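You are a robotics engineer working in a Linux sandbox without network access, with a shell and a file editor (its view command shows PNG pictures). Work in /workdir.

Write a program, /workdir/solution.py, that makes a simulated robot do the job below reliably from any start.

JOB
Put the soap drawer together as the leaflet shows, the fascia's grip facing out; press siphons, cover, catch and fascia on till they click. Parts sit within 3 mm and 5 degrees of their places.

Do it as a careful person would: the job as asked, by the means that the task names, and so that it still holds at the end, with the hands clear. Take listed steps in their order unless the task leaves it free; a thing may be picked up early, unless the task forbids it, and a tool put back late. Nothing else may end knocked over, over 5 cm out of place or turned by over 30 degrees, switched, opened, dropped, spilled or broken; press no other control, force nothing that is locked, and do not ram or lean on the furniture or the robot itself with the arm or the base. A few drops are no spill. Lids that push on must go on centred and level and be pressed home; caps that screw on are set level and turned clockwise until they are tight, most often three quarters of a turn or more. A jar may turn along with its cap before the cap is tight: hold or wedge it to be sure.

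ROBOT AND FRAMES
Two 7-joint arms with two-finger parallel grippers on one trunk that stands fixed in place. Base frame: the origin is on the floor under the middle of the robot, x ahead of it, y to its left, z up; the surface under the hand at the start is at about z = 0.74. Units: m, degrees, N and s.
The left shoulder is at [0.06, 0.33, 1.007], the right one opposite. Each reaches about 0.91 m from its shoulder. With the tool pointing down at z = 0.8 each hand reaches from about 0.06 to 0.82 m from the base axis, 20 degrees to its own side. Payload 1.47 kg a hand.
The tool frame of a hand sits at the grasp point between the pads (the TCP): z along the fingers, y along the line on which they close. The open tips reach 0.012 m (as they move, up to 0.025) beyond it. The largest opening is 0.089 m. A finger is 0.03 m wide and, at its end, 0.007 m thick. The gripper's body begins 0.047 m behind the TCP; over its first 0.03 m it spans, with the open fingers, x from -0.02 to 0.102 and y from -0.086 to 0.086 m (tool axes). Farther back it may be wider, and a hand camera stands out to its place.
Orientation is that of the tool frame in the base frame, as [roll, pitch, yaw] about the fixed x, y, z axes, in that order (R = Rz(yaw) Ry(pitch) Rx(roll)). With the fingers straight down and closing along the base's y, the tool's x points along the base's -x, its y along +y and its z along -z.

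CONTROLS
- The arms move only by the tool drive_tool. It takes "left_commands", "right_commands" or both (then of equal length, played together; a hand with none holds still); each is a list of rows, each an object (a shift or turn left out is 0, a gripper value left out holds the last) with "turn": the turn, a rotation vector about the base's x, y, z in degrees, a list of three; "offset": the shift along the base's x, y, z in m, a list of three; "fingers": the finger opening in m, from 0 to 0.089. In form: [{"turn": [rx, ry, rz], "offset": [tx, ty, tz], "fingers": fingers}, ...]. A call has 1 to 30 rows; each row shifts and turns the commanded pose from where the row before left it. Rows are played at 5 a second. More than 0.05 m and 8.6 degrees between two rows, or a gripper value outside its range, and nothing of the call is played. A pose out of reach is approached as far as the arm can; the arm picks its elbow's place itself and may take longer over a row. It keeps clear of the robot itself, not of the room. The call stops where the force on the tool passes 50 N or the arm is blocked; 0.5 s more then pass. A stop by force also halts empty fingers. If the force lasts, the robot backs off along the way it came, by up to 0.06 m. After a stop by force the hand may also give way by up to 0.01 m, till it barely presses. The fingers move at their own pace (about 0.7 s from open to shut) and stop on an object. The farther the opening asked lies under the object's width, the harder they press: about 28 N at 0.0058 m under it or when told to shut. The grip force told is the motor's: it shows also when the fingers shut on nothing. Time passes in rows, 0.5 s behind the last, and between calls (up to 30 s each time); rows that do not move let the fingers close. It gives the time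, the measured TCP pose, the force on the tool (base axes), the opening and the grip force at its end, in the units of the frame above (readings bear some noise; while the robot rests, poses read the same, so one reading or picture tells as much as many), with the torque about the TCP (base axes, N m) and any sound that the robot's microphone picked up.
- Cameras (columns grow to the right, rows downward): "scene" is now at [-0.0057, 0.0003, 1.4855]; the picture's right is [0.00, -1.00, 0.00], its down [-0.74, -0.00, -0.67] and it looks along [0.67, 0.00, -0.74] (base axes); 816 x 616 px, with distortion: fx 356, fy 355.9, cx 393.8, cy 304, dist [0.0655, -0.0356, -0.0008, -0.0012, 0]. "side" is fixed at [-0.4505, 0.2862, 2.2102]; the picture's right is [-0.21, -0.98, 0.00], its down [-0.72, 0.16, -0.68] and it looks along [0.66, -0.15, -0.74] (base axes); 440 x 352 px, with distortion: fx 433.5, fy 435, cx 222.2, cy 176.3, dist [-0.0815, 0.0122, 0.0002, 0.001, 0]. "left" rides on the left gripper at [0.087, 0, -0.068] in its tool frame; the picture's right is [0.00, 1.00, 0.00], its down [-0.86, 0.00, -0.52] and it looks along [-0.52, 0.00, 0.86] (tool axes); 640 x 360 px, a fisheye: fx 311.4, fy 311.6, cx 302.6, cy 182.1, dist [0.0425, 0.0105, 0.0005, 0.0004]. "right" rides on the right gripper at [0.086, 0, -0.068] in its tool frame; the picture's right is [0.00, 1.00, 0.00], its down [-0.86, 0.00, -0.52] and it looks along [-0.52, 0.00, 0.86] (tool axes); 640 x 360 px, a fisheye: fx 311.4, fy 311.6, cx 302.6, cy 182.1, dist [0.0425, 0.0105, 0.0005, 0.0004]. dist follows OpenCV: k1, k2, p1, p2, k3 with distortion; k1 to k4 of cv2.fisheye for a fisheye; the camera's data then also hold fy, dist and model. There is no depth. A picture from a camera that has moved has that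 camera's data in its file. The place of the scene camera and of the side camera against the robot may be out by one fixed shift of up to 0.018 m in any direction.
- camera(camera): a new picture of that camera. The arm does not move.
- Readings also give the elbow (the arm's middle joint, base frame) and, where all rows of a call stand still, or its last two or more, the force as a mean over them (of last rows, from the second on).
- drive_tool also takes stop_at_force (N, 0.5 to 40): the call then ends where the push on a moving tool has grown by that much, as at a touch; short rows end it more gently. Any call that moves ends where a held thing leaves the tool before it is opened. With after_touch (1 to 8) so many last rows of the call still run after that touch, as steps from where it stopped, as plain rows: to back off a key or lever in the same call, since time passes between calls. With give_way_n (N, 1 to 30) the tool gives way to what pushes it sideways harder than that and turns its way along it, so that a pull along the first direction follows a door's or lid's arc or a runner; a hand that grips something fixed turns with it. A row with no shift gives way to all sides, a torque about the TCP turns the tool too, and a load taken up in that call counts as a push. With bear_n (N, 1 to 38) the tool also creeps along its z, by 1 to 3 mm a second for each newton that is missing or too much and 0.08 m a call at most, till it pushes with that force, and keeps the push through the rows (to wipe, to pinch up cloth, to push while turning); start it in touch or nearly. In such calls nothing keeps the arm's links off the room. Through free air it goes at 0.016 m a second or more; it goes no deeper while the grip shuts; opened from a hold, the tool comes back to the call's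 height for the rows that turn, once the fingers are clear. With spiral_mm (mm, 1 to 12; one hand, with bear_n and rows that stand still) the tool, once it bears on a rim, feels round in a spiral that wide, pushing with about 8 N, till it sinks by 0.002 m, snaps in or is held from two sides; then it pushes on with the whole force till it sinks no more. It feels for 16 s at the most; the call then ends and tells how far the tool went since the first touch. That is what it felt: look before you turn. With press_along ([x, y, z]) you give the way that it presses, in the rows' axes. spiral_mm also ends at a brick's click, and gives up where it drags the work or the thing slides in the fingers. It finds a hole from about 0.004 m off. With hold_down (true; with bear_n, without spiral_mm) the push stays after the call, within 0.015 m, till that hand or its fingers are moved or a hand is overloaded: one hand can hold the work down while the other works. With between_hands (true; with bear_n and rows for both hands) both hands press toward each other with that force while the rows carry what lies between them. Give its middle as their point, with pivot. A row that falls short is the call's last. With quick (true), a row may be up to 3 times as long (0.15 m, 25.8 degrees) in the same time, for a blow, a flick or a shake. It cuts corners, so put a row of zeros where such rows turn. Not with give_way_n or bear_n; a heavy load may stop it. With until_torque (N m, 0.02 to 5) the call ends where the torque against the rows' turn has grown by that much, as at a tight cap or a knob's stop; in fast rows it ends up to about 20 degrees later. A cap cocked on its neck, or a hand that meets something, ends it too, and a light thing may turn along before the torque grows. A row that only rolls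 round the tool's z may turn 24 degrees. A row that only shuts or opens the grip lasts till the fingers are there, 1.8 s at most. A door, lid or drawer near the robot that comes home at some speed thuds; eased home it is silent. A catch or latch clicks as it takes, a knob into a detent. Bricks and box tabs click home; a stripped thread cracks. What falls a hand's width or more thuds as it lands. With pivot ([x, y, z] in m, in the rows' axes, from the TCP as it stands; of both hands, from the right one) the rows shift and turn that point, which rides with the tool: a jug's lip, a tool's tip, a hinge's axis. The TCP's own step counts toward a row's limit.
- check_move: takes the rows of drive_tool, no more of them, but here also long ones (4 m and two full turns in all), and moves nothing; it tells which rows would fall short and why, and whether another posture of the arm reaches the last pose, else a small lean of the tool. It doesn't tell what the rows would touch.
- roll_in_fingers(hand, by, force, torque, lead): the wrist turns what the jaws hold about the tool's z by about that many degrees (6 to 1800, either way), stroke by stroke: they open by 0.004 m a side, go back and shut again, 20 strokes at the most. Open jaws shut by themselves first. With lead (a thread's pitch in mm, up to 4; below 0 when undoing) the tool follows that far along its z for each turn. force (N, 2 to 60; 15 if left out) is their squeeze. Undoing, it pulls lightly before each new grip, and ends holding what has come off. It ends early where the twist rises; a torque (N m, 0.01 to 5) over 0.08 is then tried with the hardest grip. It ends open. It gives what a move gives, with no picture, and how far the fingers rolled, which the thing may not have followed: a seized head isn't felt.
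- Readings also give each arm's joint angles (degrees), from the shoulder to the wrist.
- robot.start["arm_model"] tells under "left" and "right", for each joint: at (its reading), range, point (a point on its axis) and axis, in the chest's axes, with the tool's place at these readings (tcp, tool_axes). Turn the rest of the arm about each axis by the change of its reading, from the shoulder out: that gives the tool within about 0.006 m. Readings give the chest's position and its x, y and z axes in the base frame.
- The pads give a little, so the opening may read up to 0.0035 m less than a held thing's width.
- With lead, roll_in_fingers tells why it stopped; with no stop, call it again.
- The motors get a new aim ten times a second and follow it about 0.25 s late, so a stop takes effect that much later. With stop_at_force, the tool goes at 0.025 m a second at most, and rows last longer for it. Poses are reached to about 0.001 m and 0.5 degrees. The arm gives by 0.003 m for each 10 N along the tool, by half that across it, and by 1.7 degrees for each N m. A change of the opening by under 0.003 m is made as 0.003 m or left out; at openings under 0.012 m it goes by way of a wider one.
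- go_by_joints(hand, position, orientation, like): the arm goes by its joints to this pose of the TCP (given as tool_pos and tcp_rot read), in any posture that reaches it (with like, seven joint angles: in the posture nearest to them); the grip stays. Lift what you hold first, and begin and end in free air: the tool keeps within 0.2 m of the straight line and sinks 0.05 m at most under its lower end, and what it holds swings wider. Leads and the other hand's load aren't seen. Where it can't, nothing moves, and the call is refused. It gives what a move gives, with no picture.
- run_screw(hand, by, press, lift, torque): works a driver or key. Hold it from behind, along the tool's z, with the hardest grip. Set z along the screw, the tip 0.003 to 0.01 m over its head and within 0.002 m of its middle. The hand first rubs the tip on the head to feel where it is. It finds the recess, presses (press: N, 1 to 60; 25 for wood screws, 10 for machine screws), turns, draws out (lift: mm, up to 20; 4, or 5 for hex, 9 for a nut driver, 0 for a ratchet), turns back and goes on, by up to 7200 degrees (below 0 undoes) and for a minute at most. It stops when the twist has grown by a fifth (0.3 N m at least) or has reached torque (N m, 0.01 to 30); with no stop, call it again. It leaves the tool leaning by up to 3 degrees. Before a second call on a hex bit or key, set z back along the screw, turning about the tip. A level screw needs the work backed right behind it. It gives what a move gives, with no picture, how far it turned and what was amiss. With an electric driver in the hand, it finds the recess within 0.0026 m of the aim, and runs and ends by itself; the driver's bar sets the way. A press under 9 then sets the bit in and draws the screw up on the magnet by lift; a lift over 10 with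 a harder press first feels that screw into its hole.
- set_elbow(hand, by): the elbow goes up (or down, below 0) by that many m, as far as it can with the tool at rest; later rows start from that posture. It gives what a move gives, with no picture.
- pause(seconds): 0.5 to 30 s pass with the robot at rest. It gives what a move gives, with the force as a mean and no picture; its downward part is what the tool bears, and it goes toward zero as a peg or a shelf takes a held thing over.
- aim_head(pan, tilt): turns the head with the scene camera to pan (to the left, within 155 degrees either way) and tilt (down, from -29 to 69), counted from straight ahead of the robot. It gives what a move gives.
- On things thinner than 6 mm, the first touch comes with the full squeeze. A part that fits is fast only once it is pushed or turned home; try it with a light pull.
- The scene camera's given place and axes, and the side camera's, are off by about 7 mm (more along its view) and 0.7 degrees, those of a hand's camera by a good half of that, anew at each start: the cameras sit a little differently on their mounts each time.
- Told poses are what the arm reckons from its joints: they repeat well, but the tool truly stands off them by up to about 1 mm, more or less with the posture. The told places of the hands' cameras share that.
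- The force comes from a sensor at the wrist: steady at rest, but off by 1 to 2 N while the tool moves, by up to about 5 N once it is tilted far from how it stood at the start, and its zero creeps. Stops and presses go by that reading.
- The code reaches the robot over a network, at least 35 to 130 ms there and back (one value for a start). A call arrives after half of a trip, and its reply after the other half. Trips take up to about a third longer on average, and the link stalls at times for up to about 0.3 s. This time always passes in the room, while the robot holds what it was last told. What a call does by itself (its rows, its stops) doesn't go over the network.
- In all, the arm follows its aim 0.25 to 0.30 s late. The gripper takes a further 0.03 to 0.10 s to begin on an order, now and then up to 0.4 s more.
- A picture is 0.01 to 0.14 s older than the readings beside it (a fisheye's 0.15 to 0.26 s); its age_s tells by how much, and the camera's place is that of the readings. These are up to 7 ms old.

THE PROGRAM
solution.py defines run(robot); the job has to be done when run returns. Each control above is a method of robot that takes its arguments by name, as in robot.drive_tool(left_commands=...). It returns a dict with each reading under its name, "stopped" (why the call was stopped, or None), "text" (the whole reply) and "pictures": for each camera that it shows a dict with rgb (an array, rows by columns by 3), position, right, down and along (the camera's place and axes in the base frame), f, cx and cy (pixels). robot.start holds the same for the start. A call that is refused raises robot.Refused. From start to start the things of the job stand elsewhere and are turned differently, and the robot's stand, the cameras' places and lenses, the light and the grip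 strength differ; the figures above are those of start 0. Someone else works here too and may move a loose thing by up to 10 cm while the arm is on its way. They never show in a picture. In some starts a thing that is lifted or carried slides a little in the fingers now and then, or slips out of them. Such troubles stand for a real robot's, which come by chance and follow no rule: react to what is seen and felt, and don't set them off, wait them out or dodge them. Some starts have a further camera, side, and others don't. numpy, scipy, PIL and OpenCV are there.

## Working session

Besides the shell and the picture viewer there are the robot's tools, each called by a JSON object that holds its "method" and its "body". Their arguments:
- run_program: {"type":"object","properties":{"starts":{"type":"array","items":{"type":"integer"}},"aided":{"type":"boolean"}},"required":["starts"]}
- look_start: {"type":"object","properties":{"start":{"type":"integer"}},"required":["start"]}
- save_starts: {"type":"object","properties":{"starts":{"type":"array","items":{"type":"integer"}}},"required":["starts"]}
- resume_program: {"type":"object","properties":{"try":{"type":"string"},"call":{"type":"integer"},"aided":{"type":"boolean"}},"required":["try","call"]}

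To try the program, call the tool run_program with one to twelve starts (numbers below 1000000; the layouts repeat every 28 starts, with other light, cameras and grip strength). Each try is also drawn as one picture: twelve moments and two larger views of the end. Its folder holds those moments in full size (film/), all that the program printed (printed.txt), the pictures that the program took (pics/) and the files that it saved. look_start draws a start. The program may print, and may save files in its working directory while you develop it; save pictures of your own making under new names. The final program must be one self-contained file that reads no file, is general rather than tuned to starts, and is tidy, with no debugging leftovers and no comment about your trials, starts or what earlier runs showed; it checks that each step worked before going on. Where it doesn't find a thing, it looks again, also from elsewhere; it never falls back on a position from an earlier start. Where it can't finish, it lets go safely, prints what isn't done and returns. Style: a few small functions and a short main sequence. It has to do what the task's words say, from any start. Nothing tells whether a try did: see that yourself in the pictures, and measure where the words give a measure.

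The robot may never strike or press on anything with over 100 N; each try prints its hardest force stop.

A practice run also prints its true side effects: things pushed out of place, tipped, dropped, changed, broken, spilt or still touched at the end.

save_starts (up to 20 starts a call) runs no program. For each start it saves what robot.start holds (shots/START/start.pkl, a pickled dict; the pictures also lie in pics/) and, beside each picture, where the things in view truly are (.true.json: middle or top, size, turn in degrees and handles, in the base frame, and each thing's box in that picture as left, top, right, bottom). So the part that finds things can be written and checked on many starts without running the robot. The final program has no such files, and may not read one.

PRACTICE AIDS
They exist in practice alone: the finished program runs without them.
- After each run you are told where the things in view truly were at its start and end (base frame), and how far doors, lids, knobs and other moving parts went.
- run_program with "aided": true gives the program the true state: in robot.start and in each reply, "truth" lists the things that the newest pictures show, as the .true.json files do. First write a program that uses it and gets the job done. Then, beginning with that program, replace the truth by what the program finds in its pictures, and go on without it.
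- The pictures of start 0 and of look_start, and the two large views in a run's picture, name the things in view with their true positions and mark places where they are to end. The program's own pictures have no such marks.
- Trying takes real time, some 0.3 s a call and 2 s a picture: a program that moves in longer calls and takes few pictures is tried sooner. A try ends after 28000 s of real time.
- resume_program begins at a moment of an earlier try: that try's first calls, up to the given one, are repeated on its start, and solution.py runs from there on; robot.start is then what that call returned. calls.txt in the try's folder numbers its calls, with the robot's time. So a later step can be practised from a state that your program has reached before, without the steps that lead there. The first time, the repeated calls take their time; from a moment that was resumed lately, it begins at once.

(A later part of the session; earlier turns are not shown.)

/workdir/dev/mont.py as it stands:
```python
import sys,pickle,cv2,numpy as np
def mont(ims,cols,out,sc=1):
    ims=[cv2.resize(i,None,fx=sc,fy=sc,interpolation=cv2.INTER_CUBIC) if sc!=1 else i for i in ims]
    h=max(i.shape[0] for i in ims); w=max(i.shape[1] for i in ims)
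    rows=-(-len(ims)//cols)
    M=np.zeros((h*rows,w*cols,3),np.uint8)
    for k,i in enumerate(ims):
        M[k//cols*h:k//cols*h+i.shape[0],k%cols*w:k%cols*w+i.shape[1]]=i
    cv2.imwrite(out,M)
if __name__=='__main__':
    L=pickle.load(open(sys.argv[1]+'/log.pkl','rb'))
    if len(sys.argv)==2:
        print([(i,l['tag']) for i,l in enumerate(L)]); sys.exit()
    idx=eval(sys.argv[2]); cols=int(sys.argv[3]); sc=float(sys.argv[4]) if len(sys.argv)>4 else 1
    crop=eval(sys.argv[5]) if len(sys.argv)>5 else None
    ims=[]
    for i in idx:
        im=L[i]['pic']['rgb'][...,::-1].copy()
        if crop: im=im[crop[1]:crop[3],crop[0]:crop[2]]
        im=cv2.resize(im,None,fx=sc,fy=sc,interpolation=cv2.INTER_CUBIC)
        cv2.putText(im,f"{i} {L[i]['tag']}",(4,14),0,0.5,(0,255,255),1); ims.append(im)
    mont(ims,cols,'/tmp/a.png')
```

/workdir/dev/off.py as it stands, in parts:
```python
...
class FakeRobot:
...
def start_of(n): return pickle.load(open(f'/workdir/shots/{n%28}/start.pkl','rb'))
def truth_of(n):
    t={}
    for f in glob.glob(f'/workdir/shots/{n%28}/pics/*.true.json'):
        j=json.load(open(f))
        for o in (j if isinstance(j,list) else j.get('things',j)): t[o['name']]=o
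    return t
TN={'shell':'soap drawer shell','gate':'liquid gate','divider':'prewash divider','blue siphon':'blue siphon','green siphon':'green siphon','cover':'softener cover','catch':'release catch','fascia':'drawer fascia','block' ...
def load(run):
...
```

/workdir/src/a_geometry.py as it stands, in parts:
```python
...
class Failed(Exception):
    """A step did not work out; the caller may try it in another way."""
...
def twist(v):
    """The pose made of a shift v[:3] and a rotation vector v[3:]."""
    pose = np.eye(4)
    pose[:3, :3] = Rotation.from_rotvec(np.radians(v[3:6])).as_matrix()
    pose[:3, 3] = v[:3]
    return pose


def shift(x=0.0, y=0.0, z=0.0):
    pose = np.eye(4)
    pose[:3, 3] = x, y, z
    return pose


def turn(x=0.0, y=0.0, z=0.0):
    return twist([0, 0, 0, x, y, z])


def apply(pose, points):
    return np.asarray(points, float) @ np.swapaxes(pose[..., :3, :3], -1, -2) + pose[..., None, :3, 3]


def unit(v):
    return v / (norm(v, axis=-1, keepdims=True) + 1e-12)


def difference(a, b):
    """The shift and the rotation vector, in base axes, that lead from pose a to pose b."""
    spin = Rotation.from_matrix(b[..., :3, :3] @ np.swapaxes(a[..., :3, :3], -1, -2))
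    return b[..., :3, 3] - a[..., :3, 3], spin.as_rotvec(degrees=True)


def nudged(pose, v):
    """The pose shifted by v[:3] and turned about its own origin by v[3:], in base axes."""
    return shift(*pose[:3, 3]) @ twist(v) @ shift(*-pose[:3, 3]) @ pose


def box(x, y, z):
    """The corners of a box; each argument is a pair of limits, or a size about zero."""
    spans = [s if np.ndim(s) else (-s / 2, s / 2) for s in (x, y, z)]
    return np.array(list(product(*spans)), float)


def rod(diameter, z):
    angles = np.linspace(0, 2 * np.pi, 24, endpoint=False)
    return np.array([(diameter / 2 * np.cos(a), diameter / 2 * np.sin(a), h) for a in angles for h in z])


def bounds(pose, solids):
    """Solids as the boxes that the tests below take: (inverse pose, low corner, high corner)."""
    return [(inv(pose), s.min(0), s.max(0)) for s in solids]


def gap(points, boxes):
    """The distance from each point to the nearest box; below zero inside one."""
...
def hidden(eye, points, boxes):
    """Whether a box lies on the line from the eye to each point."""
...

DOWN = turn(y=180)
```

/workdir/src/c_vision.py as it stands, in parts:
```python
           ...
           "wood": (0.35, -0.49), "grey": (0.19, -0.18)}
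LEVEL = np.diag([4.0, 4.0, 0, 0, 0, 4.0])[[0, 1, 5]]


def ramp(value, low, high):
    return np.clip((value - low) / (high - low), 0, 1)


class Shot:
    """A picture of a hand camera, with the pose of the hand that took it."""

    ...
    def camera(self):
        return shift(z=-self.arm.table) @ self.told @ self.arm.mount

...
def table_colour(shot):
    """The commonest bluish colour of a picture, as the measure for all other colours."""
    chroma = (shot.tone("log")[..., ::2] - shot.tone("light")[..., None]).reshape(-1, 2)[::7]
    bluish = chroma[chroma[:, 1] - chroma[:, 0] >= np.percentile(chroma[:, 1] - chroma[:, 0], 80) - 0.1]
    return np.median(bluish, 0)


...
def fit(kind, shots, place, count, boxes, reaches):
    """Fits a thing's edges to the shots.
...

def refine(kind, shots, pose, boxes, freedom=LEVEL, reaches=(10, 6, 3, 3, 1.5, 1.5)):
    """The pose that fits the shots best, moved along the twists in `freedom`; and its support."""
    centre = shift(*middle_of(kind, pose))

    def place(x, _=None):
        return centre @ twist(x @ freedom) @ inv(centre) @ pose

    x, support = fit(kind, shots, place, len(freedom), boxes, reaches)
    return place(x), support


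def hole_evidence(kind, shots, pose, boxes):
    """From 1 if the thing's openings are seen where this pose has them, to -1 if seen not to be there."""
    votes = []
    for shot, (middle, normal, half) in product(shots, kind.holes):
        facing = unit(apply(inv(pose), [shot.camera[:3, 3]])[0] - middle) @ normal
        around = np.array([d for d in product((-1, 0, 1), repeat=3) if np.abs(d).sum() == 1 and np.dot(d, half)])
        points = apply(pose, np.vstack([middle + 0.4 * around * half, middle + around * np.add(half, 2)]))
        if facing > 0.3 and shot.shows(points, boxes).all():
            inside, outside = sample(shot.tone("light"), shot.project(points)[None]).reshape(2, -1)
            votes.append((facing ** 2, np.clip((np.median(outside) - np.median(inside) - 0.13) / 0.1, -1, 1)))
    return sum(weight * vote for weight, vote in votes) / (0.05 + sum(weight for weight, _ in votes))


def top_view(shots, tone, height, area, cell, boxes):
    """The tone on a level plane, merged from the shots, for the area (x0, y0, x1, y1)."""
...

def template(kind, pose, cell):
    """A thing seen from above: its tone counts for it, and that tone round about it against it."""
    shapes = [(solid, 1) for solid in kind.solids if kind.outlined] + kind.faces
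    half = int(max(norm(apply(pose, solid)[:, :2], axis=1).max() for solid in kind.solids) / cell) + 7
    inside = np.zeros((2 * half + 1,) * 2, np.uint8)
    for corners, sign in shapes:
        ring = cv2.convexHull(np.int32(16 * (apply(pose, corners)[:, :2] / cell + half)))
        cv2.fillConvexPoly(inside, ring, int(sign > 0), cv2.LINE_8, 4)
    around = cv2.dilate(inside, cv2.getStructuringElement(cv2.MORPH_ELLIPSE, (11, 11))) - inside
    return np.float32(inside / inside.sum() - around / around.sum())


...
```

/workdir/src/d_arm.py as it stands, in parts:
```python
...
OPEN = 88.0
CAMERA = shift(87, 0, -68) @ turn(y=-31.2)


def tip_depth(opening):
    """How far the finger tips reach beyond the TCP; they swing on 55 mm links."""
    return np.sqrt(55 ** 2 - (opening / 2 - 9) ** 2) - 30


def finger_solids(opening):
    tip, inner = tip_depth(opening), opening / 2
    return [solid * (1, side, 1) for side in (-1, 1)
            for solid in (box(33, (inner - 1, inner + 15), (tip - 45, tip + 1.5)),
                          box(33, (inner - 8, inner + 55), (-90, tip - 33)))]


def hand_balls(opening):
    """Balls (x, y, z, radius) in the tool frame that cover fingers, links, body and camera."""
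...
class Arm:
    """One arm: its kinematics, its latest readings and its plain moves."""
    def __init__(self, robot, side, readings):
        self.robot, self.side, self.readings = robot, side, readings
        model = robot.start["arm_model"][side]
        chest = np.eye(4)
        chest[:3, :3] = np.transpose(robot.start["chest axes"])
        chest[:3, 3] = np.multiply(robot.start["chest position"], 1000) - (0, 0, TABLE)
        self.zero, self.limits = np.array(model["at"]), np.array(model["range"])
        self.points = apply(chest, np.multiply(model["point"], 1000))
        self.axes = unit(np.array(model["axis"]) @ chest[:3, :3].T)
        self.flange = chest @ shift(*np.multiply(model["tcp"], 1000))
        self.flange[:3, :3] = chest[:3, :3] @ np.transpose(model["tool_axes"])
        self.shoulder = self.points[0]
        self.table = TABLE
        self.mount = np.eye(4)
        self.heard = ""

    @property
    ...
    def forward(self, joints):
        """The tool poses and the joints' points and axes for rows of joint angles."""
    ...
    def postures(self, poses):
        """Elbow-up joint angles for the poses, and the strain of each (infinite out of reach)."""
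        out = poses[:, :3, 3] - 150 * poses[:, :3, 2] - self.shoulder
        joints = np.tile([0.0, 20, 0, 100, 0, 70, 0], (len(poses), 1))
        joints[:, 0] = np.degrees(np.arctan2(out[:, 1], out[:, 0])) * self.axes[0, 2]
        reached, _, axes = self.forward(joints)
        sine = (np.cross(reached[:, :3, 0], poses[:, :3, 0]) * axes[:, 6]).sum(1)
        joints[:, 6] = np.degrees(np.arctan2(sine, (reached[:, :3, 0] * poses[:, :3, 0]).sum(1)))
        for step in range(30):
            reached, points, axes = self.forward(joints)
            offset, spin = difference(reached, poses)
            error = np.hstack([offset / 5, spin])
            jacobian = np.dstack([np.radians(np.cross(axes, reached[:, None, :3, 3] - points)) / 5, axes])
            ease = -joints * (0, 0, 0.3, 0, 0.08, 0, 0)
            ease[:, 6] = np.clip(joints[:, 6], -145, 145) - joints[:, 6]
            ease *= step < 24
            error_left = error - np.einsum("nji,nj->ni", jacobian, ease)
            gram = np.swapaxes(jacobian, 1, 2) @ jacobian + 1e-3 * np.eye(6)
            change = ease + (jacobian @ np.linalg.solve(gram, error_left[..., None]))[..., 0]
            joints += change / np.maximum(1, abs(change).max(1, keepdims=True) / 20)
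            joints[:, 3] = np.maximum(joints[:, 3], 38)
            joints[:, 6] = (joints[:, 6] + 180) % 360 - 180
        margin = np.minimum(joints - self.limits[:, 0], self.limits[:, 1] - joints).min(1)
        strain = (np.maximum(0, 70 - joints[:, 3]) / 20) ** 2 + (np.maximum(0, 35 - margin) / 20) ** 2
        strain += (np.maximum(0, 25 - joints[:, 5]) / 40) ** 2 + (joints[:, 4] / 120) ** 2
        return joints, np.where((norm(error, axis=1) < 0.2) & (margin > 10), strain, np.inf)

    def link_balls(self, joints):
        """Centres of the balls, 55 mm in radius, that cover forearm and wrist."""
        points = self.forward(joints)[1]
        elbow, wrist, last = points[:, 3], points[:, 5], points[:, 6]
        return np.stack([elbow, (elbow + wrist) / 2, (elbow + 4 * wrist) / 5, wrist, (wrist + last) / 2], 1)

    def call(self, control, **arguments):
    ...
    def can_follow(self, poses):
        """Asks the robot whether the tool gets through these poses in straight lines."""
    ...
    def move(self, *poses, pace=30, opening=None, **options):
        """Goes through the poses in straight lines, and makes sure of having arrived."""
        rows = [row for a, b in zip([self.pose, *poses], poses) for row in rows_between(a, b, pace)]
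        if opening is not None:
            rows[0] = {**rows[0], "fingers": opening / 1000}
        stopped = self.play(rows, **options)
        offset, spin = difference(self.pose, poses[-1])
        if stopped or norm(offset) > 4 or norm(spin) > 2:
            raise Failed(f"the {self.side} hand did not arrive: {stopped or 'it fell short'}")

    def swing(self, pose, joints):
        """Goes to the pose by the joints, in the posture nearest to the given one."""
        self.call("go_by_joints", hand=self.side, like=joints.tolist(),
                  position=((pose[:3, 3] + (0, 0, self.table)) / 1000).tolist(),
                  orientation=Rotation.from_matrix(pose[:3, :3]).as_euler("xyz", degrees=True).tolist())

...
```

View /tmp/a.png

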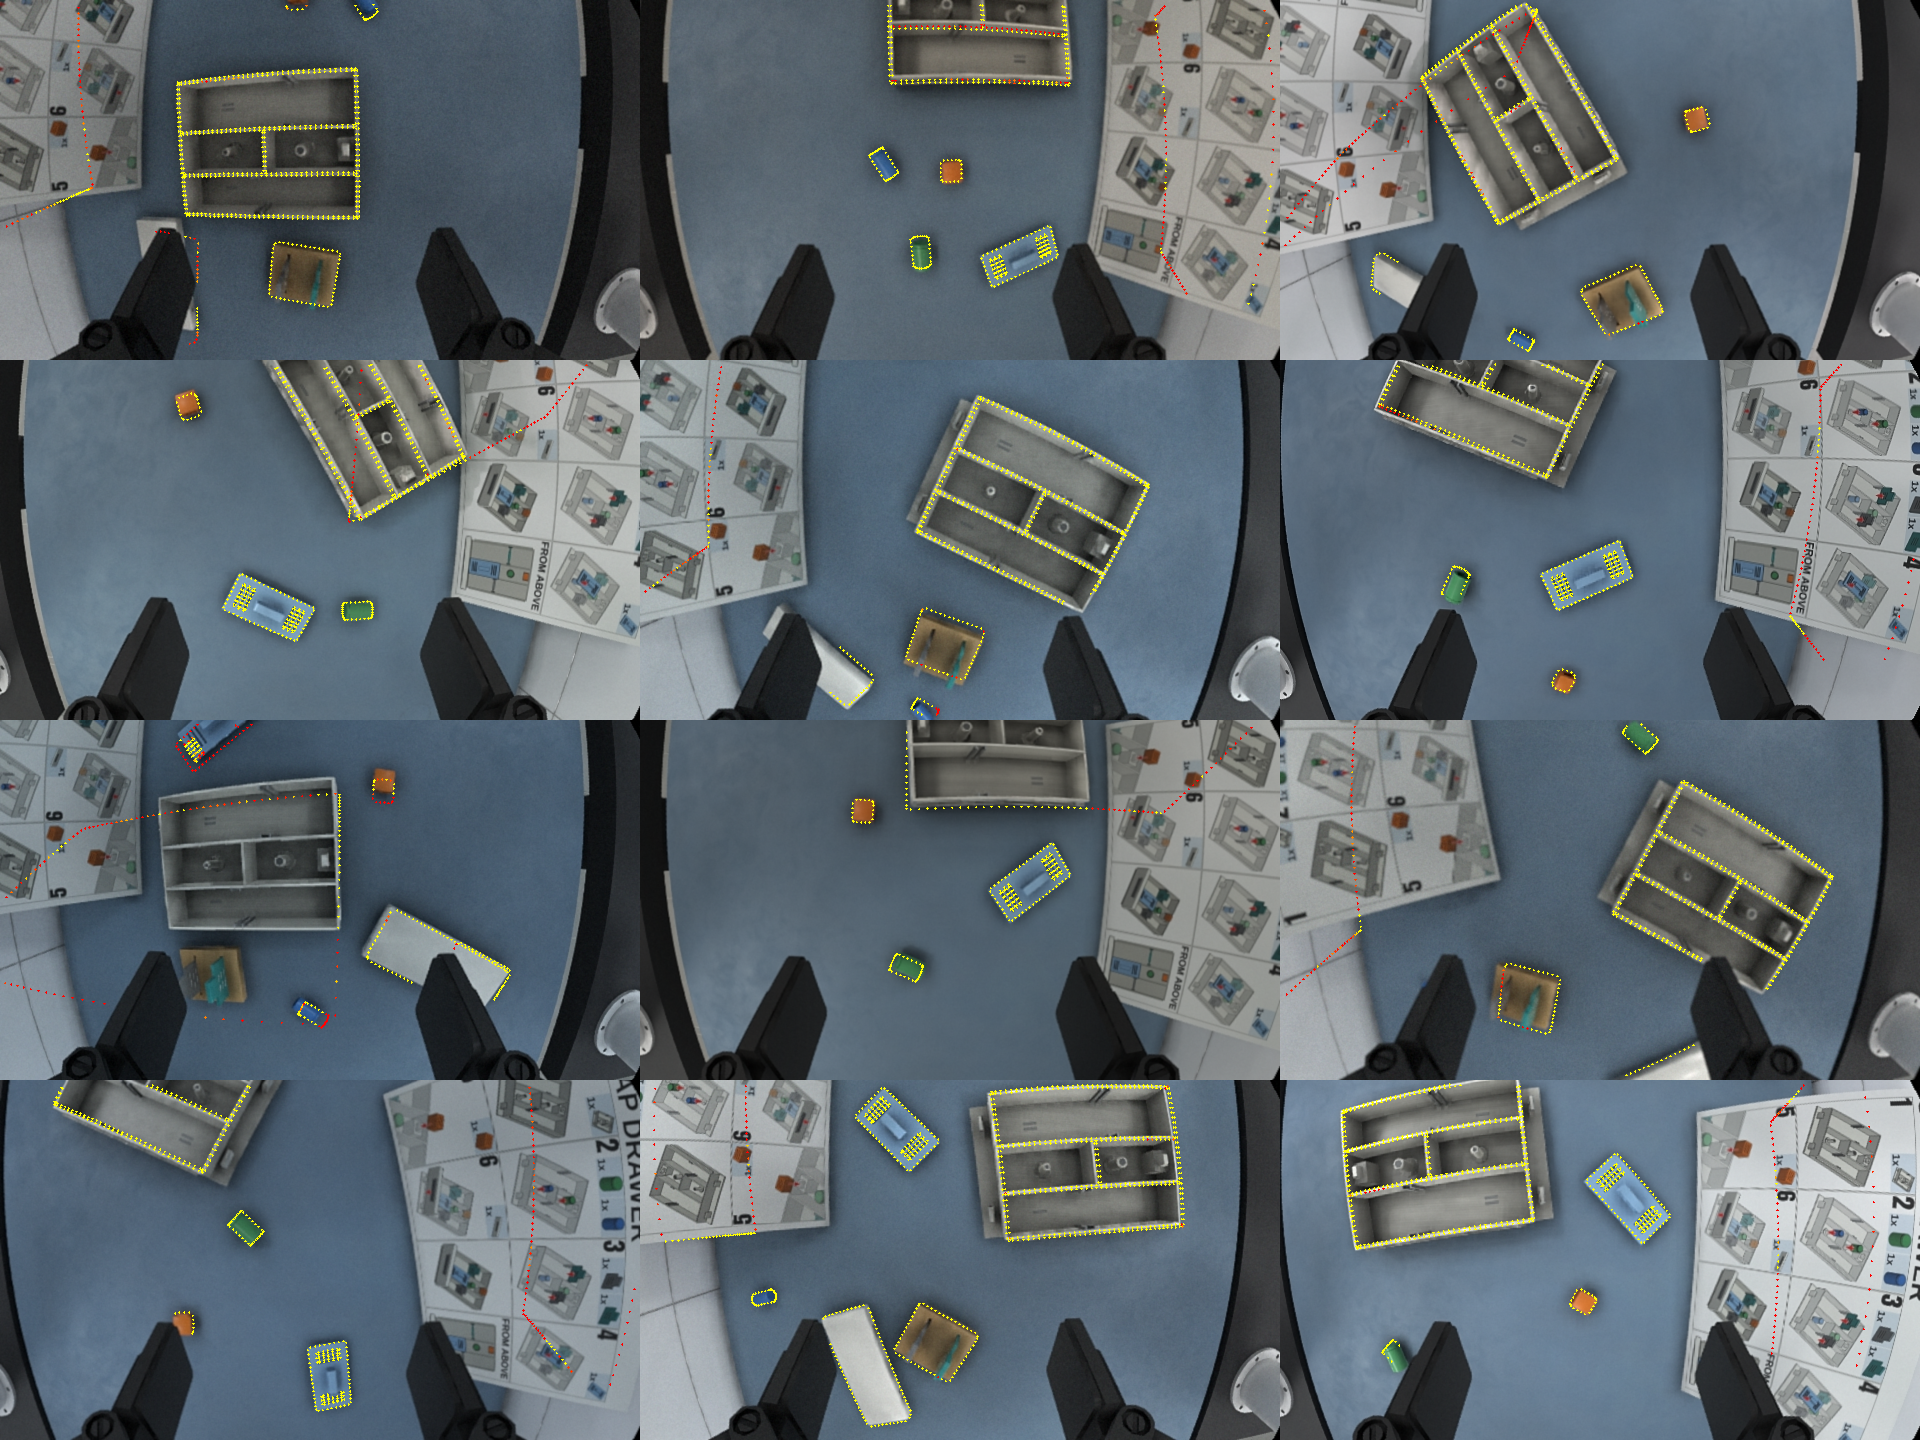

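```bash
cd /workdir; python3 - <<'E'
import pickle,numpy as np
d=pickle.load(open('shots/0/start.pkl','rb'))
print(d['arm_model']['left']['range']); print(np.round(d['arm_model']['left']['point'],3))
L=pickle.load(open('runs/007_start9/log.pkl','rb')); print([(i,l['tag']) for i,l in enumerate(L)])
L=pickle.load(open('runs/008_start8/log.pkl','rb')); print([(i,l['tag']) for i,l in enumerate(L)])
L=pickle.load(open('runs/008_start9/log.pkl','rb')); print([(i,l['tag']) for i,l in enumerate(L)])
L=pickle.load(open('runs/004_start0/log.pkl','rb')); print([(i,l['tag']) for i,l in enumerate(L)])
E
cat runs/009_start1/calls.txt | cut -c1-200 | head -5
```

```text
[[-175.0, 175.0], [-116.0, 118.0], [-175.0, 175.0], [-3.0, 181.0], [-175.0, 175.0], [-95.0, 178.0], [-175.0, 175.0]]
[[0.06  0.33  0.   ]
 [0.06  0.33  0.   ]
 [0.014 0.267 0.283]
 [0.05  0.304 0.296]
 [0.292 0.557 0.318]
 [0.292 0.557 0.318]
 [0.344 0.612 0.221]]
[(0, 'side open'), (1, 'side 20'), (2, 'own 20'), (3, 'front 0.02'), (4, 'own 0.02'), (5, 'front 0'), (6, 'own 0'), (7, 'front 0.04'), (8, 'own 0.04'), (9, 'front 0.072'), (10, 'own 0.072'), (11, 'front 0.089'), (12, 'own 0.089'), (13, 'wrist'), (14, 'plates'), (15, 'plates'), (16, 'plates'), (17, 'plates'), (18, 'plates')]
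[(0, 'softener cover'), (1, 'softener cover'), (2, 'softener cover'), (3, 'softener cover'), (4, 'release catch'), (5, 'release catch'), (6, 'release catch'), (7, 'release catch'), (8, 'green siphon'), (9, 'green siphon'), (10, 'green siphon'), (11, 'fascia'), (12, 'fascia'), (13, 'fascia')]
[(0, 'softener cover'), (1, 'softener cover'), (2, 'softener cover'), (3, 'softener cover'), (4, 'release catch'), (5, 'release catch'), (6, 'release catch'), (7, 'release catch'), (8, 'green siphon'), (9, 'green siphon'), (10, 'green siphon'), (11, 'fascia'), (12, 'fascia'), (13, 'fascia')]
[(0, 'leaf'), (1, 'softener cover'), (2, 'softener cover'), (3, 'softener cover'), (4, 'green siphon'), (5, 'green siphon'), (6, 'green siphon'), (7, 'release catch'), (8, 'release catch'), (9, 'release catch'), (10, 'blue siphon'), (11, 'blue siphon'), (12, 'blue siphon'), (13, 'liquid gate'), (14, 'liquid gate'), (15, 'liquid gate'), (16, 'drawer fascia'), (17, 'shell'), (18, 'shell'), (19, 'shell'), (20, 'shell')]
1 5.9 s go_by_joints
2 11.4 s go_by_joints
3 16.0 s go_by_joints
4 17.1 s pause
5 17.2 s camera
```

```bash
cd /workdir; python3 dev/mont.py runs/007_start9 "[14,15,16,17]" 2 1 ; cp /tmp/a.png /tmp/b.png; python3 dev/mont.py runs/008_start8 "[0,2,4,6,8,9,11,12,13]" 3 0.8
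```

```text
(no output)
```

View /tmp/b.png

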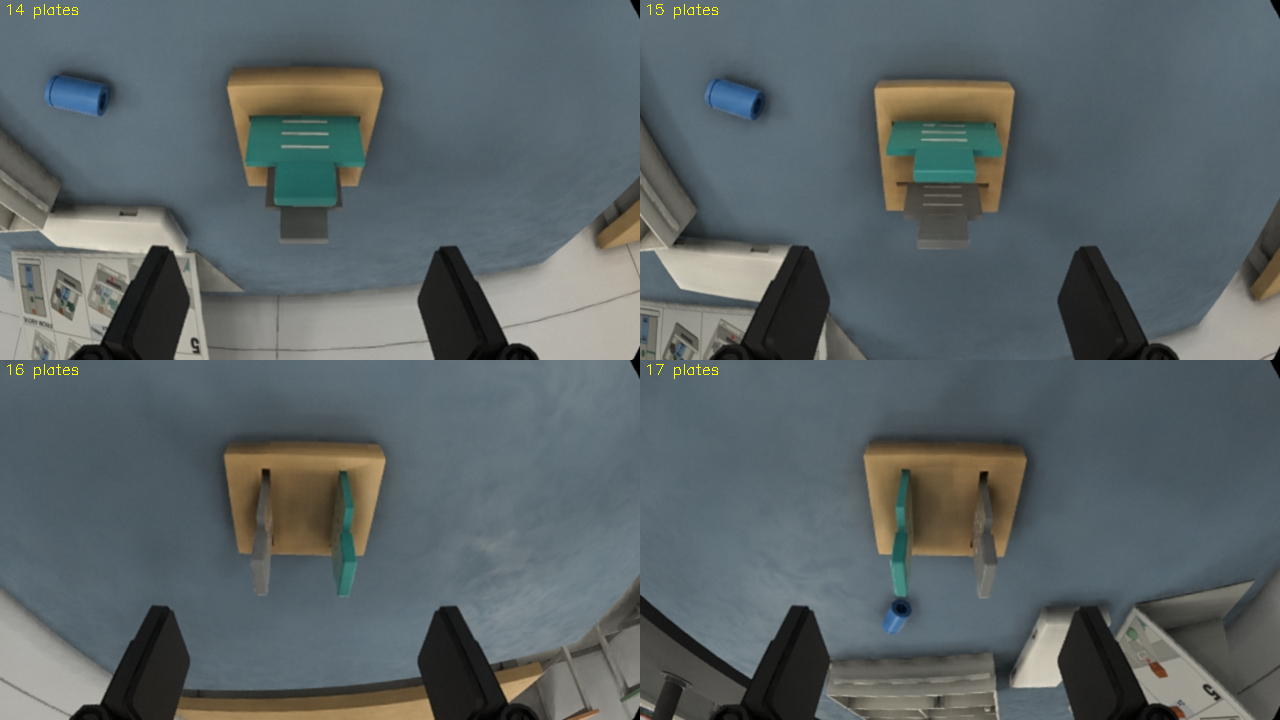

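View /tmp/a.png

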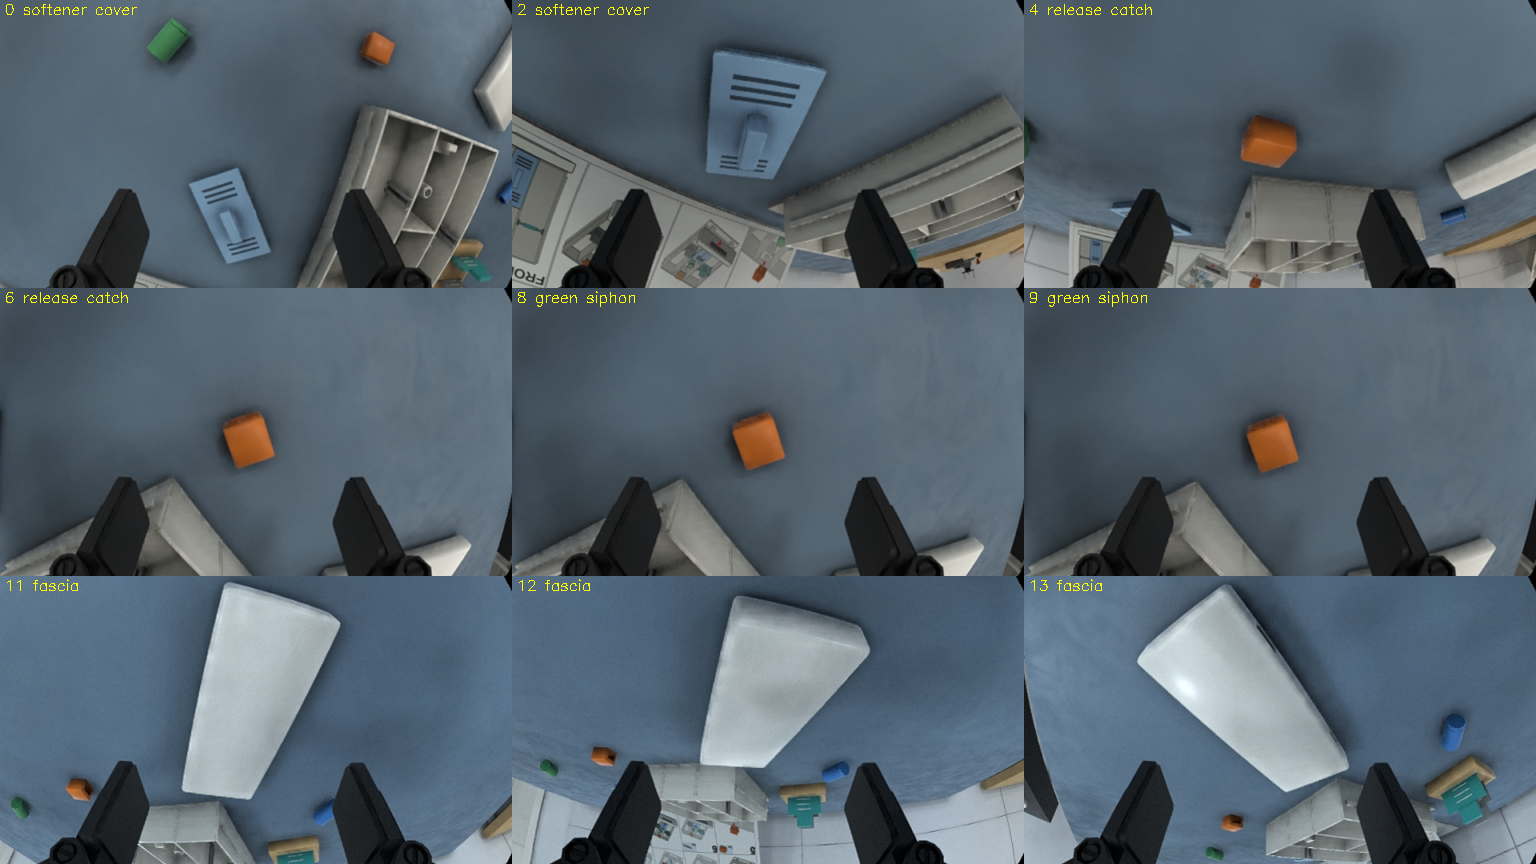

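```bash
cd /workdir; python3 - <<'E'
p='src/a_geometry.py'; s=open(p).read()
s=s.replace('''def bounds(pose, solids):
    """Solids as the boxes that the tests below take: (inverse pose, low corner, high corner)."""
    return [(inv(pose), s.min(0), s.max(0)) for s in solids]
''','''def skin(solids, spacing):
    """Points spread through the boxes around these solids."""
    return np.array([point for s in solids for point in product(
        *(np.linspace(low, high, 2 + int((high - low) / spacing)) for low, high in zip(s.min(0), s.max(0))))])


def bounds(pose, solids, margin=0.0):
    """Solids as the boxes that the tests below take: (inverse pose, low corner, high corner)."""
    return [(inv(pose), s.min(0) - margin, s.max(0) + margin) for s in solids]
''')
s=s.replace('''def nudged(pose, v):
    """The pose shifted by v[:3] and turned about its own origin by v[3:], in base axes."""
    return shift(*pose[:3, 3]) @ twist(v) @ shift(*-pose[:3, 3]) @ pose


''','''def apart(a, b):
    """How far apart two poses are, as (distance, angle)."""
    return tuple(norm(part, axis=-1) for part in difference(a, b))


''')
s=s.replace('''DOWN = turn(y=180)
''','''def ramp(value, low, high):
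    return np.clip((value - low) / (high - low), 0, 1)


DOWN = turn(y=180)
''')
open(p,'w').write(s)
E
cat > src/b_things.py <<'E'


# ---------------------------------------------------------------- the things

UPRIGHT = np.eye(4)
ON_FRONT, ON_SIDE, ON_HEAD = turn(x=90), turn(y=90), turn(x=180)
RIM = 51


@dataclass
class Kind:
    """What a thing looks like, how it can lie, how it is gripped and where it belongs."""
    tone: str                                       # the picture channel in which it stands out
    solids: list                                    # convex pieces; the last one is its handle
    rests: list = field(default_factory=lambda: [UPRIGHT])
    symmetry: int = 2                               # how many turns about its z leave it the same
    rounding: float = 0.0                           # radius of its edges
    outlined: bool = True                           # whether its silhouette is of use
    faces: list = field(default_factory=list)       # flat shapes: (corners, +1 in tone or -1 not)
    holes: list = field(default_factory=list)       # dark openings: (middle, normal, half sizes)
    bulk: list = None                               # the boxes to keep clear of, if not the solids
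    pinch: int = 0                                  # the axis along which the fingers best close
    depth: float = 15.0                             # how far they reach down its handle
    seat: tuple = None                              # its place in the shell
    clicks: bool = True

    def __post_init__(self):
        self.bulk = self.bulk or self.solids
        corners = np.vstack(self.solids)
        self.middle, self.size = (corners.min(0) + corners.max(0)) / 2, np.ptp(corners, axis=0).max()
        self.turns = np.array([turn(z=360 * k / self.symmetry) for k in range(self.symmetry)])

    def resting(self, rest, x=0.0, y=0.0, yaw=0.0):
        """Its pose when it lies in this way on the table, its middle over (x, y)."""
        middle, lowest = apply(rest, [self.middle])[0], apply(rest, np.vstack(self.solids))[:, 2].min()
        return shift(x, y) @ turn(z=yaw) @ shift(-middle[0], -middle[1], -lowest) @ rest

    def centre(self, pose):
        return apply(pose, [self.middle])[..., 0, :]

    def alike(self, a, b, distance=15, angle=30):
        """Whether two poses of it are much the same."""
        return norm(self.centre(a) - self.centre(b)) < distance and apart(a @ self.turns, b)[1].min() < angle


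def siphon(tone, diameter, bore, y):
    return Kind(tone, [rod(diameter, (0, 37))], [ON_FRONT, UPRIGHT, ON_HEAD], symmetry=24, seat=(6, y, 6),
                holes=[((0, 0, 0), (0, 0, -1), (bore / 2, bore / 2, 0))])


def plate(tone, width, x, y):
    return Kind(tone, [box(width, 4, (0, 46)), box(28, 6, (46, 68))], [ON_FRONT], seat=(x, y, 3), clicks=False)


def leaflet():
    steps = [box(424, (38 * k, 152), (0, 66 * k + 66)) for k in range(4)]
    return Kind("grey", [apply(turn(x=-30), box(424, (0, 3), (0, 305)))], symmetry=1, bulk=steps)


def shell():
    rim = [box((x - 1.5, x + 1.5), 214, (RIM, RIM)) for x in (-83.5, -20.5, 32.5, 83.5)]
    rim += [box(x, (y - 1.5, y + 1.5), (RIM, RIM)) for x, y in ((170, -108.5), (170, 108.5), ((-19, 31), 1.5))]
    bulk = [box(x, y, (0, RIM)) for x, y in (((-85, -19), 220), ((31, 85), 220), (62, (-110, -107)), (62, (82, 110)),
                                             ((-19, 31), (0, 3)))]
    return Kind("rim", [box(170, 220, (0, RIM)), bulk[-1]], symmetry=1, outlined=False, pinch=1,
                faces=[(face, 1) for face in rim], bulk=[box(170, (-134, -110), (0, 33)), *bulk])


def cover():
    stripes = [(box(34, (y - 1.5, y + 1.5), (10, 10)), -1) for y in (-44, -37, -30, 30, 37, 44)]
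    return Kind("pale", [box(55, 111, (0, 10)), box(12, 40, (10, 26))], outlined=False, depth=12,
                faces=[(box(55, 111, (10, 10)), 1), *stripes], seat=(6, -53.5, 43))


KINDS = {
    "leaflet": leaflet(),
    "shell": shell(),
    "block": Kind("wood", [box(80, 90, (0, 18))], rounding=1.5),
    "gate": plate("teal", 59, -52, 30),
    "divider": plate("dull", 47, 58, -10),
    "cover": cover(),
    "fascia": Kind("white", [box(190, 22, (0, 72))], [turn(x=87), UPRIGHT], symmetry=1, rounding=3, pinch=1, depth=17,
                   holes=[((x, 0, 0), (0, 0, -1), (10.5, 3.5, 0)) for x in (-55, 55)], seat=(0, -122, 3)),
    "green siphon": siphon("green", 24, 15, 42),
    "blue siphon": siphon("blue", 20, 11, -52),
    "catch": Kind("orange", [box(24, 18, (0, 26))], [ON_FRONT, UPRIGHT, ON_HEAD, ON_SIDE], rounding=1.5, depth=9.5,
                  holes=[((0, 0, 0), (0, 0, -1), (7.5, 4.5, 0))], seat=(6, 95, 37)),
}
ORDER = ["green siphon", "blue siphon", "divider", "gate", "cover", "catch", "fascia"]
PLATES = ("gate", "divider")
SLOTS = [shift(0, y, 4) for y in (-22, 22)]
E
python3 - <<'E'
p='/workdir/src/c_vision.py'; s=open(p).read()
s=s.replace('''LEVEL = np.diag([4.0, 4.0, 0, 0, 0, 4.0])[[0, 1, 5]]


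def ramp(value, low, high):
    return np.clip((value - low) / (high - low), 0, 1)

''','''ON_TABLE = (5, 5, 0, 0, 0, 6)

''')
a=s.index('def refine('); b=s.index('def hole_evidence')
s=s[:a]+'''def refine(kind, shots, pose, boxes, spread=ON_TABLE, axes=np.eye(4)):
    """The pose that fits the shots best, and its support.

    `spread` tells how far it may be off along and about each of the axes.
    """
    frame = axes.copy()
    frame[:3, 3] = kind.centre(pose)
    freedom = np.diag(spread)[np.nonzero(spread)]
    nearest = min(norm(shot.camera[:3, 3] - frame[:3, 3]) for shot in shots)
    widest = np.clip(1.5 * max(spread[:3]) * shots[0].lens["f"] / nearest, 5, 24)

    def place(x, _=None):
        return frame @ twist(x @ freedom) @ inv(frame) @ pose

    x, support = fit(kind, shots, place, len(freedom), boxes, [*np.geomspace(widest, 3, 4), 3, 1.5, 1.5])
    return place(x), support


'''+s[b:]
a=s.index('def template(')
s=s[:a]+'''def peaks(view, pattern, yaws, area, cell):
    """The two best places (x, y, yaw) for a pattern in a top view."""
    best, best_yaw = np.zeros_like(view), np.zeros_like(view)
    half = len(pattern) // 2
    for yaw in yaws:
        turned = cv2.warpAffine(pattern, cv2.getRotationMatrix2D((half, half), -float(yaw), 1), pattern.shape)
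        score = cv2.filter2D(view, -1, turned, borderType=cv2.BORDER_CONSTANT)
        best_yaw[score > best] = yaw
        best = np.maximum(best, score)
    found, least = [], max(0.1, 0.55 * best.max())
    while len(found) < 2 and best.max() > least:
        row, column = np.unravel_index(best.argmax(), best.shape)
        found.append((area[0] + cell * column, area[1] + cell * row, best_yaw[row, column]))
        cv2.circle(best, (int(column), int(row)), half, 0, -1)
    return found


def plan_of(kind, pose, cell):
    """A thing seen from above: its tone counts for it, and that tone round about it against it."""
    half = int(max(norm(apply(pose, solid)[:, :2], axis=1).max() for solid in kind.solids) / cell) + 7
    inside = np.zeros((2 * half + 1,) * 2, np.uint8)
    for corners, sign in [(solid, 1) for solid in kind.solids if kind.outlined] + kind.faces:
        ring = cv2.convexHull(np.int32(16 * (apply(pose, corners)[:, :2] / cell + half)))
        cv2.fillConvexPoly(inside, ring, int(sign > 0), cv2.LINE_8, 4)
    around = cv2.dilate(inside, cv2.getStructuringElement(cv2.MORPH_ELLIPSE, (11, 11))) - inside
    return np.float32(inside / inside.sum() - around / around.sum())


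def guesses(kind, shots, area, boxes):
    """Rough poses of a thing that rests somewhere in the area (x0, y0, x1, y1)."""
    cell = 1.5 if kind.size < 80 else 2.0 if kind.size < 150 else 3.0
    found = []
    for rest in kind.rests:
        pose = kind.resting(rest)
        top = apply(pose, np.vstack(kind.solids))[:, 2].max()
        view = top_view(shots, kind.tone, kind.faces[0][0][0, 2] if kind.faces else 0.65 * top, area, cell, boxes)
        yaws = np.arange(0, 360 if kind.tone == "rim" else 180, 15 if kind.size < 50 else 4)
        extra = (0, 90, 180, 270) if kind.tone in ("orange", "wood") else (0, 180)
        for x, y, yaw in peaks(view, plan_of(kind, pose, cell), yaws, area, cell):
            for pose in (kind.resting(rest, x, y, yaw + more) for more in extra):
                if not any(kind.alike(pose, other) for other in found):
                    found.append(pose)
    return found


def leaflet_guesses(shots, area):
    """Rough poses of the leaflet, from the line on which it meets the table."""
    pattern = np.zeros((85, 85), np.float32)
    pattern[3:-3, 37:48] = -1 / 529
    pattern[8:-8, 43:48] = 1 / 345
    places = peaks(top_view(shots, "grey", 0, area, 6, []), pattern, range(-36, 37, 3), area, 6)
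    return [shift(x, y) @ turn(z=yaw - 90) for x, y, yaw in places]
'''
open(p,'w').write(s)

p='/workdir/src/d_arm.py'; s=open(p).read()
s=s.replace('''CAMERA = shift(87, 0, -68) @ turn(y=-31.2)
''','''CAMERA = (87, 0, -68)
''')
s=s.replace('''        self.heard = ""
''','''        self.table_colour = None
        self.held = None
        self.heard = ""
''')
s=s.replace('''        offset, spin = difference(self.pose, poses[-1])
        if stopped or norm(offset) > 4 or norm(spin) > 2:
''','''        distance, angle = apart(self.pose, poses[-1])
        if stopped or distance > 4 or angle > 2:
''')
s=s.replace('''        strain += (np.maximum(0, 25 - joints[:, 5]) / 40) ** 2 + (joints[:, 4] / 120) ** 2
''','''        strain += (np.maximum(0, 25 - joints[:, 5]) / 40) ** 2 + (joints[:, 4] / 120) ** 2
        strain += (np.maximum(0, 260 - norm(points[:, 5, :2] - self.shoulder[:2], axis=1)) / 50) ** 2
''')
s+='''
    def snap(self):
        self.call("pause", seconds=0.5)
        shot = Shot(self, self.call("camera", camera=self.side)["pictures"][self.side])
        if self.table_colour is None:
            self.table_colour = table_colour(shot)
        return shot
'''
open(p,'w').write(s)
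E
cat > src/e_travel.py <<'E'


# ---------------------------------------------------------------- getting about

AREA = (270, -560, 1030, 560)
WALL = bounds(UPRIGHT, [box((1040, 1100), 3000, (0, 1000))])
HOVER = 55.0


class Bench:
    """Both arms, and what is known about the things on the table."""

    def __init__(self, robot):
        readings = dict(robot.start)
        self.arms = [Arm(robot, side, readings) for side in ("left", "right")]
        self.poses = {}         # of the things that rest on the table
        self.seated = {}        # of the parts that are in, counted from the shell
        self.sure = set()       # the things of which it is known which way round they lie
        self.shunned = []       # tool poses that led to trouble

    def other(self, arm):
        return self.arms[arm is self.arms[0]]

    def boxes(self, *leave_out, margin=0.0):
        poses = {**self.poses, **{name: self.poses["shell"] @ seat for name, seat in self.seated.items()}}
        return [one for name, pose in poses.items() if name not in leave_out
                for one in bounds(pose, KINDS[name].bulk, margin)]


def room(tools, balls, boxes):
    """For each tool pose, the least distance from the balls to the table and the boxes."""
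    centres = apply(tools, balls[:, :3])
    return (np.minimum(gap(centres, boxes), centres[..., 2]) - balls[:, 3]).min(-1)


def load_balls(arm, opening):
    """The balls that cover the hand and what it holds."""
    if not arm.held:
        return np.vstack([hand_balls(opening), hand_balls(arm.opening)])
    points = apply(arm.held.hold, skin(KINDS[arm.held.name].bulk, 22))
    return np.vstack([hand_balls(arm.opening), np.pad(points, ((0, 0), (0, 1)))])


def arm_boxes(arm):
    """The room that an arm takes up as it stands."""
    links = [one for centre in arm.link_balls(arm.joints[None])[0] for one in bounds(shift(*centre), [box(100, 100, 100)])]
    hand = [box(70, 170, (-85, -30)), box((-62, 105), 100, (-280, -60)), *finger_solids(arm.opening)]
    return links + bounds(arm.pose, hand)


def ease(bench, arm, tools, opening, boxes, ways=()):
    """The cost of each tool pose for the arm: infinite if it is out of reach or in the way of something.

    Each of the ways is a function that gives further poses which have to be fit as well.
    """
    balls = hand_balls(opening)
    balls[balls[:, 3] > 0, 3] += 4
    cost = np.where(room(tools, balls, []) > 0.8, 0.0, np.inf)
    cost[norm(tools[:, :3, 3] - 230 * tools[:, :3, 2] - arm.shoulder, axis=1) > 730] = np.inf
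    for poses in (tools, *(way(tools) for way in ways)):
        live = np.flatnonzero(np.isfinite(cost))
        free = room(poses[live], balls, boxes + WALL) if len(live) else np.zeros(0)
        cost[live] += np.where(free > 0, 0.3 * ramp(free, 12, 0), np.inf)
        live = np.flatnonzero(np.isfinite(cost))
        if len(live):
            joints, strain = arm.postures(poses[live])
            strain[gap(arm.link_balls(joints), boxes + WALL).min(1) < 65] = np.inf
            cost[live] += (strain + abs(joints - arm.joints).max(1) / 500) / (1 + len(ways))
    for pose in bench.shunned:
        distance, angle = apart(tools, pose)
        cost += 2 * ((distance < 40) & (angle < 20))
    return cost


def backed(tools, distance=HOVER):
    return tools @ shift(z=-distance)


def lifted(tools, height=HOVER):
    return shift(z=height) @ tools


def line(a, b, spacing=15):
    """Poses along the straight way from a to b, without a."""
    offset, spin = difference(a, b)
    count = 1 + int(max(norm(offset) / spacing, norm(spin) / 8))
    return [shift(*a[:3, 3] + k / count * offset) @ turn(*k / count * spin) @ shift(*-a[:3, 3]) @ a
            for k in range(1, count + 1)]


def raised(arm, pose, balls, height):
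    """The pose lifted till all is that high, and drawn in if the reach asks for it; with its joints."""
    pose = lifted(pose, max(0, height - room(pose, balls, [])))
    inward = unit((arm.shoulder - pose[:3, 3]) * (1, 1, 0))
    poses = np.array([shift(*pull * inward) @ pose for pull in (0, 20, 50, 100)])
    joints, strain = arm.postures(poses)
    best = np.argmin(strain + (0, 2, 4, 6))
    return (poses[best], joints[best]) if np.isfinite(strain[best]) else (None, None)


def routes(bench, arm, goal, opening, floor):
    """Clear ways to the goal, the lowest first: up, across by the joints, and down."""
    start, balls = arm.pose, load_balls(arm, opening)
    boxes = bench.boxes() + WALL + arm_boxes(bench.other(arm))
    least = min(12, room(np.array([start, goal]), balls, boxes).min() - 2)
    nearby = norm(goal[:2, 3] - start[:2, 3]) < 90
    for height in [0] * int(nearby) + [floor + more for more in (0, 40, 80, 140, 220)]:
        (first, begin), (last, end) = (raised(arm, pose, balls, height) for pose in (start, goal))
        if first is None or last is None:
            continue
        begin[6] += 360 * np.round((arm.joints[6] - begin[6]) / 360)
        joints = np.linspace(begin, end, 2 + int(abs(end - begin).max() / 15))
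        way = [first, *arm.forward(joints)[0][1:-1], last, goal]
        dense = np.array([pose for a, b in zip([start, *way], way) for pose in line(a, b)])
        if room(dense, balls, boxes).min() > least and gap(arm.link_balls(joints), boxes).min() > 55:
            yield [pose for before, pose in zip([start, *way], way) if max(apart(before, pose)) > 0.01] or [goal]


def home(arm):
    return shift(330, np.copysign(480, arm.shoulder[1]), 250) @ turn(z=180) @ DOWN


def travel(bench, arm, goal, opening=None, floor=85):
    """Takes the hand to the goal, if need be by way of its home, where it may change its posture."""
    for detour in (False, True):
        for way in routes(bench, arm, goal, opening or arm.opening, floor):
            if len(way) <= 30 and arm.can_follow(way):
                return arm.move(*way, pace=25 if arm.held else 45, opening=opening)
        if not detour:
            go_home(bench, arm)
    bench.shunned.append(goal)
    raise Failed(f"the {arm.side} hand finds no clear way")


def go_home(bench, arm):
    goal = home(arm)
    for way in routes(bench, arm, goal, arm.opening, 130):
        if len(way) <= 30 and arm.can_follow(way):
            return arm.move(*way, pace=25 if arm.held else 45)
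    inward = unit((arm.shoulder - arm.pose[:3, 3]) * (1, 1, 0))
    for pull in (0, 60, 120, 200):
        high = shift(*pull * inward) @ lifted(arm.pose, max(0, 220 - room(arm.pose, load_balls(arm, OPEN), [])))
        if arm.can_follow([high]):
            arm.move(high)
            return arm.swing(goal, arm.postures(goal[None])[0][0])
    raise Failed(f"the {arm.side} hand finds no way home")


def park(bench, arm):
    if apart(arm.pose, home(arm))[0] > 20:
        go_home(bench, arm)
E
cat > src/f_find.py <<'E'


# ---------------------------------------------------------------- finding things

@dataclass
class Sighting:
    """One way in which a thing may lie, and how well the pictures bear it out."""
    pose: np.ndarray
    support: float
    evidence: float
    score: float


def around(point, radius):
    return (*np.maximum(point[:2] - radius, AREA[:2]), *np.minimum(point[:2] + radius, AREA[2:]))


def recognise(bench, name, shots, area):
    """The distinct ways in which the thing may lie in the area, the likeliest first."""
    kind, known = KINDS[name], bench.poses.get(name)
    boxes = bench.boxes(name, margin=1)
    rough = leaflet_guesses(shots, area) if name == "leaflet" else guesses(kind, shots, area, boxes)
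    if name in PLATES and "block" in bench.poses:
        rough += [bench.poses["block"] @ quarter @ slot for quarter in (UPRIGHT, turn(z=90)) for slot in SLOTS]
    found = []
    for guess in rough if known is None else [known, *rough]:
        pose, support = refine(kind, shots, guess, boxes, (15, 15, 0, 0, 0, 6) if name == "leaflet" else ON_TABLE)
        evidence = hole_evidence(kind, shots, pose, boxes)
        trusted = name in bench.sure and kind.alike(pose, known)
        found.append(Sighting(pose, support, evidence, support + 0.5 * evidence + 0.3 * trusted))
    found = sorted((one for one in found if one.support > 0.2), key=lambda one: -one.score)
    return [one for i, one in enumerate(found) if not any(kind.alike(one.pose, better.pose) for better in found[:i])]


def update(bench, name, shots, area):
    """Notes where the shots show the thing; returns the ways of lying that are still in question."""
    if name in PLATES and "block" in bench.poses:
        update(bench, "block", shots, around(bench.poses["block"][:3, 3], 170))
    found = recognise(bench, name, shots, area)
    found = [one for one in found if one.score > found[0].score - 0.25]
    if found:
        bench.poses[name] = found[0].pose
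        (bench.sure.add if len(found) == 1 or not KINDS[name].holes else bench.sure.discard)(name)
    return found


def look(bench, arms, target, distance, wish):
    """A picture of the target from the easiest place; wish(tools, eyes) adds to the cost of places."""
    boxes, choices = bench.boxes(margin=15), []
    for arm in arms:
        ahead = np.degrees(np.arctan2(*(target - arm.shoulder)[1::-1]))
        options = np.array(list(product((0, 20, 40, 55), range(0, 360, 30), (0, 60, 140))))
        tools = np.array([shift(*target) @ turn(z=ahead) @ turn(y=-lean) @ turn(z=heading) @ DOWN
                          @ shift(z=-distance - more) for lean, heading, more in options])
        eyes = apply(tools, [CAMERA])[:, 0]
        costs = ease(bench, arm, tools, OPEN, boxes) + wish(tools, eyes) + options[:, 0] / 100 + options[:, 2] / 100
        costs += 2 * ramp(unit(eyes - target)[:, 2], 0.6, 0.3) + 3 * ramp(room(tools, hand_balls(OPEN), []), 40, 20)
        costs += 5 * hidden(eyes, target + 25 * unit(eyes - target), [b for b in bench.boxes() if gap(target, [b]) > 8])
        choices.append((costs.min(), arm, tools[costs.argmin()]))
    cost, arm, tool = min(choices, key=lambda choice: choice[0])
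    if not np.isfinite(cost):
        raise Failed("there is no place to look from")
    park(bench, bench.other(arm))
    travel(bench, arm, tool, OPEN)
    return arm.snap()


def novelty(shots):
    """A wish for places unlike those of these shots."""
    return lambda tools, _: sum(2 * ramp(apart(tools, shot.tool)[1], 100, 0) for shot in shots)


def survey(bench, heading=90):
    """Pictures of the whole table from high up."""
    shots = []
    for arm, side in zip(bench.arms, (1, -1)):
        park(bench, bench.other(arm))
        for y in (100, 340):
            travel(bench, arm, shift(570, side * y, 320) @ turn(z=side * heading) @ turn(y=15) @ DOWN, OPEN)
            shots.append(arm.snap())
    return shots


def take_stock(bench, shots, names):
    for name in names:
        bench.poses.pop(name, None)
        bench.sure.discard(name)
    for name in names:
        update(bench, name, shots, AREA)
        bench.sure.discard(name)


def loose(bench):
    return [name for name in KINDS if name not in (*bench.seated, "leaflet", "shell")]


def search(bench, name):
    """Looks all over the table again for a thing that is not where it was."""
    for heading in (90, -90, 150):
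        shots = survey(bench, heading)
        update(bench, "shell", shots, AREA)
        take_stock(bench, shots, loose(bench))
        if name in bench.poses:
            return
    raise Failed(f"the {name} is not to be seen")


def locate(bench, name):
    """Looks at a thing from close by, from more sides if it is not plain which way round it lies."""
    kind, shots, rivals = KINDS[name], [], []
    for _ in range(4):
        if name not in bench.poses:
            search(bench, name)
            shots = []
        target = kind.centre(bench.poses[name])
        normals = [-pose[:3, 2] for pose in [one.pose for one in rivals if not one.evidence] or [bench.poses[name]]]

        def wish(tools, eyes):
            facing = (unit(eyes - target) @ np.transpose(normals)) * bool(kind.holes)
            return novelty(shots)(tools, eyes) - 1.5 * ramp(facing if rivals else abs(facing), 0.3, 0.65).sum(1)

        shots.append(look(bench, bench.arms, target, 50 + 0.55 * kind.size, wish))
        rivals = update(bench, name, shots, around(target, 120 + kind.size / 2))
        if rivals and name in bench.sure and norm(kind.centre(rivals[0].pose) - target) < 40:
            return
        if not rivals and len(shots) > 1 and name != "shell":
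            del bench.poses[name]
    if not rivals:
        raise Failed(f"the {name} is not to be seen")


def calibrate(bench, arm):
    """Finds how the camera truly sits on the hand, from views of the shell's rim from all sides."""
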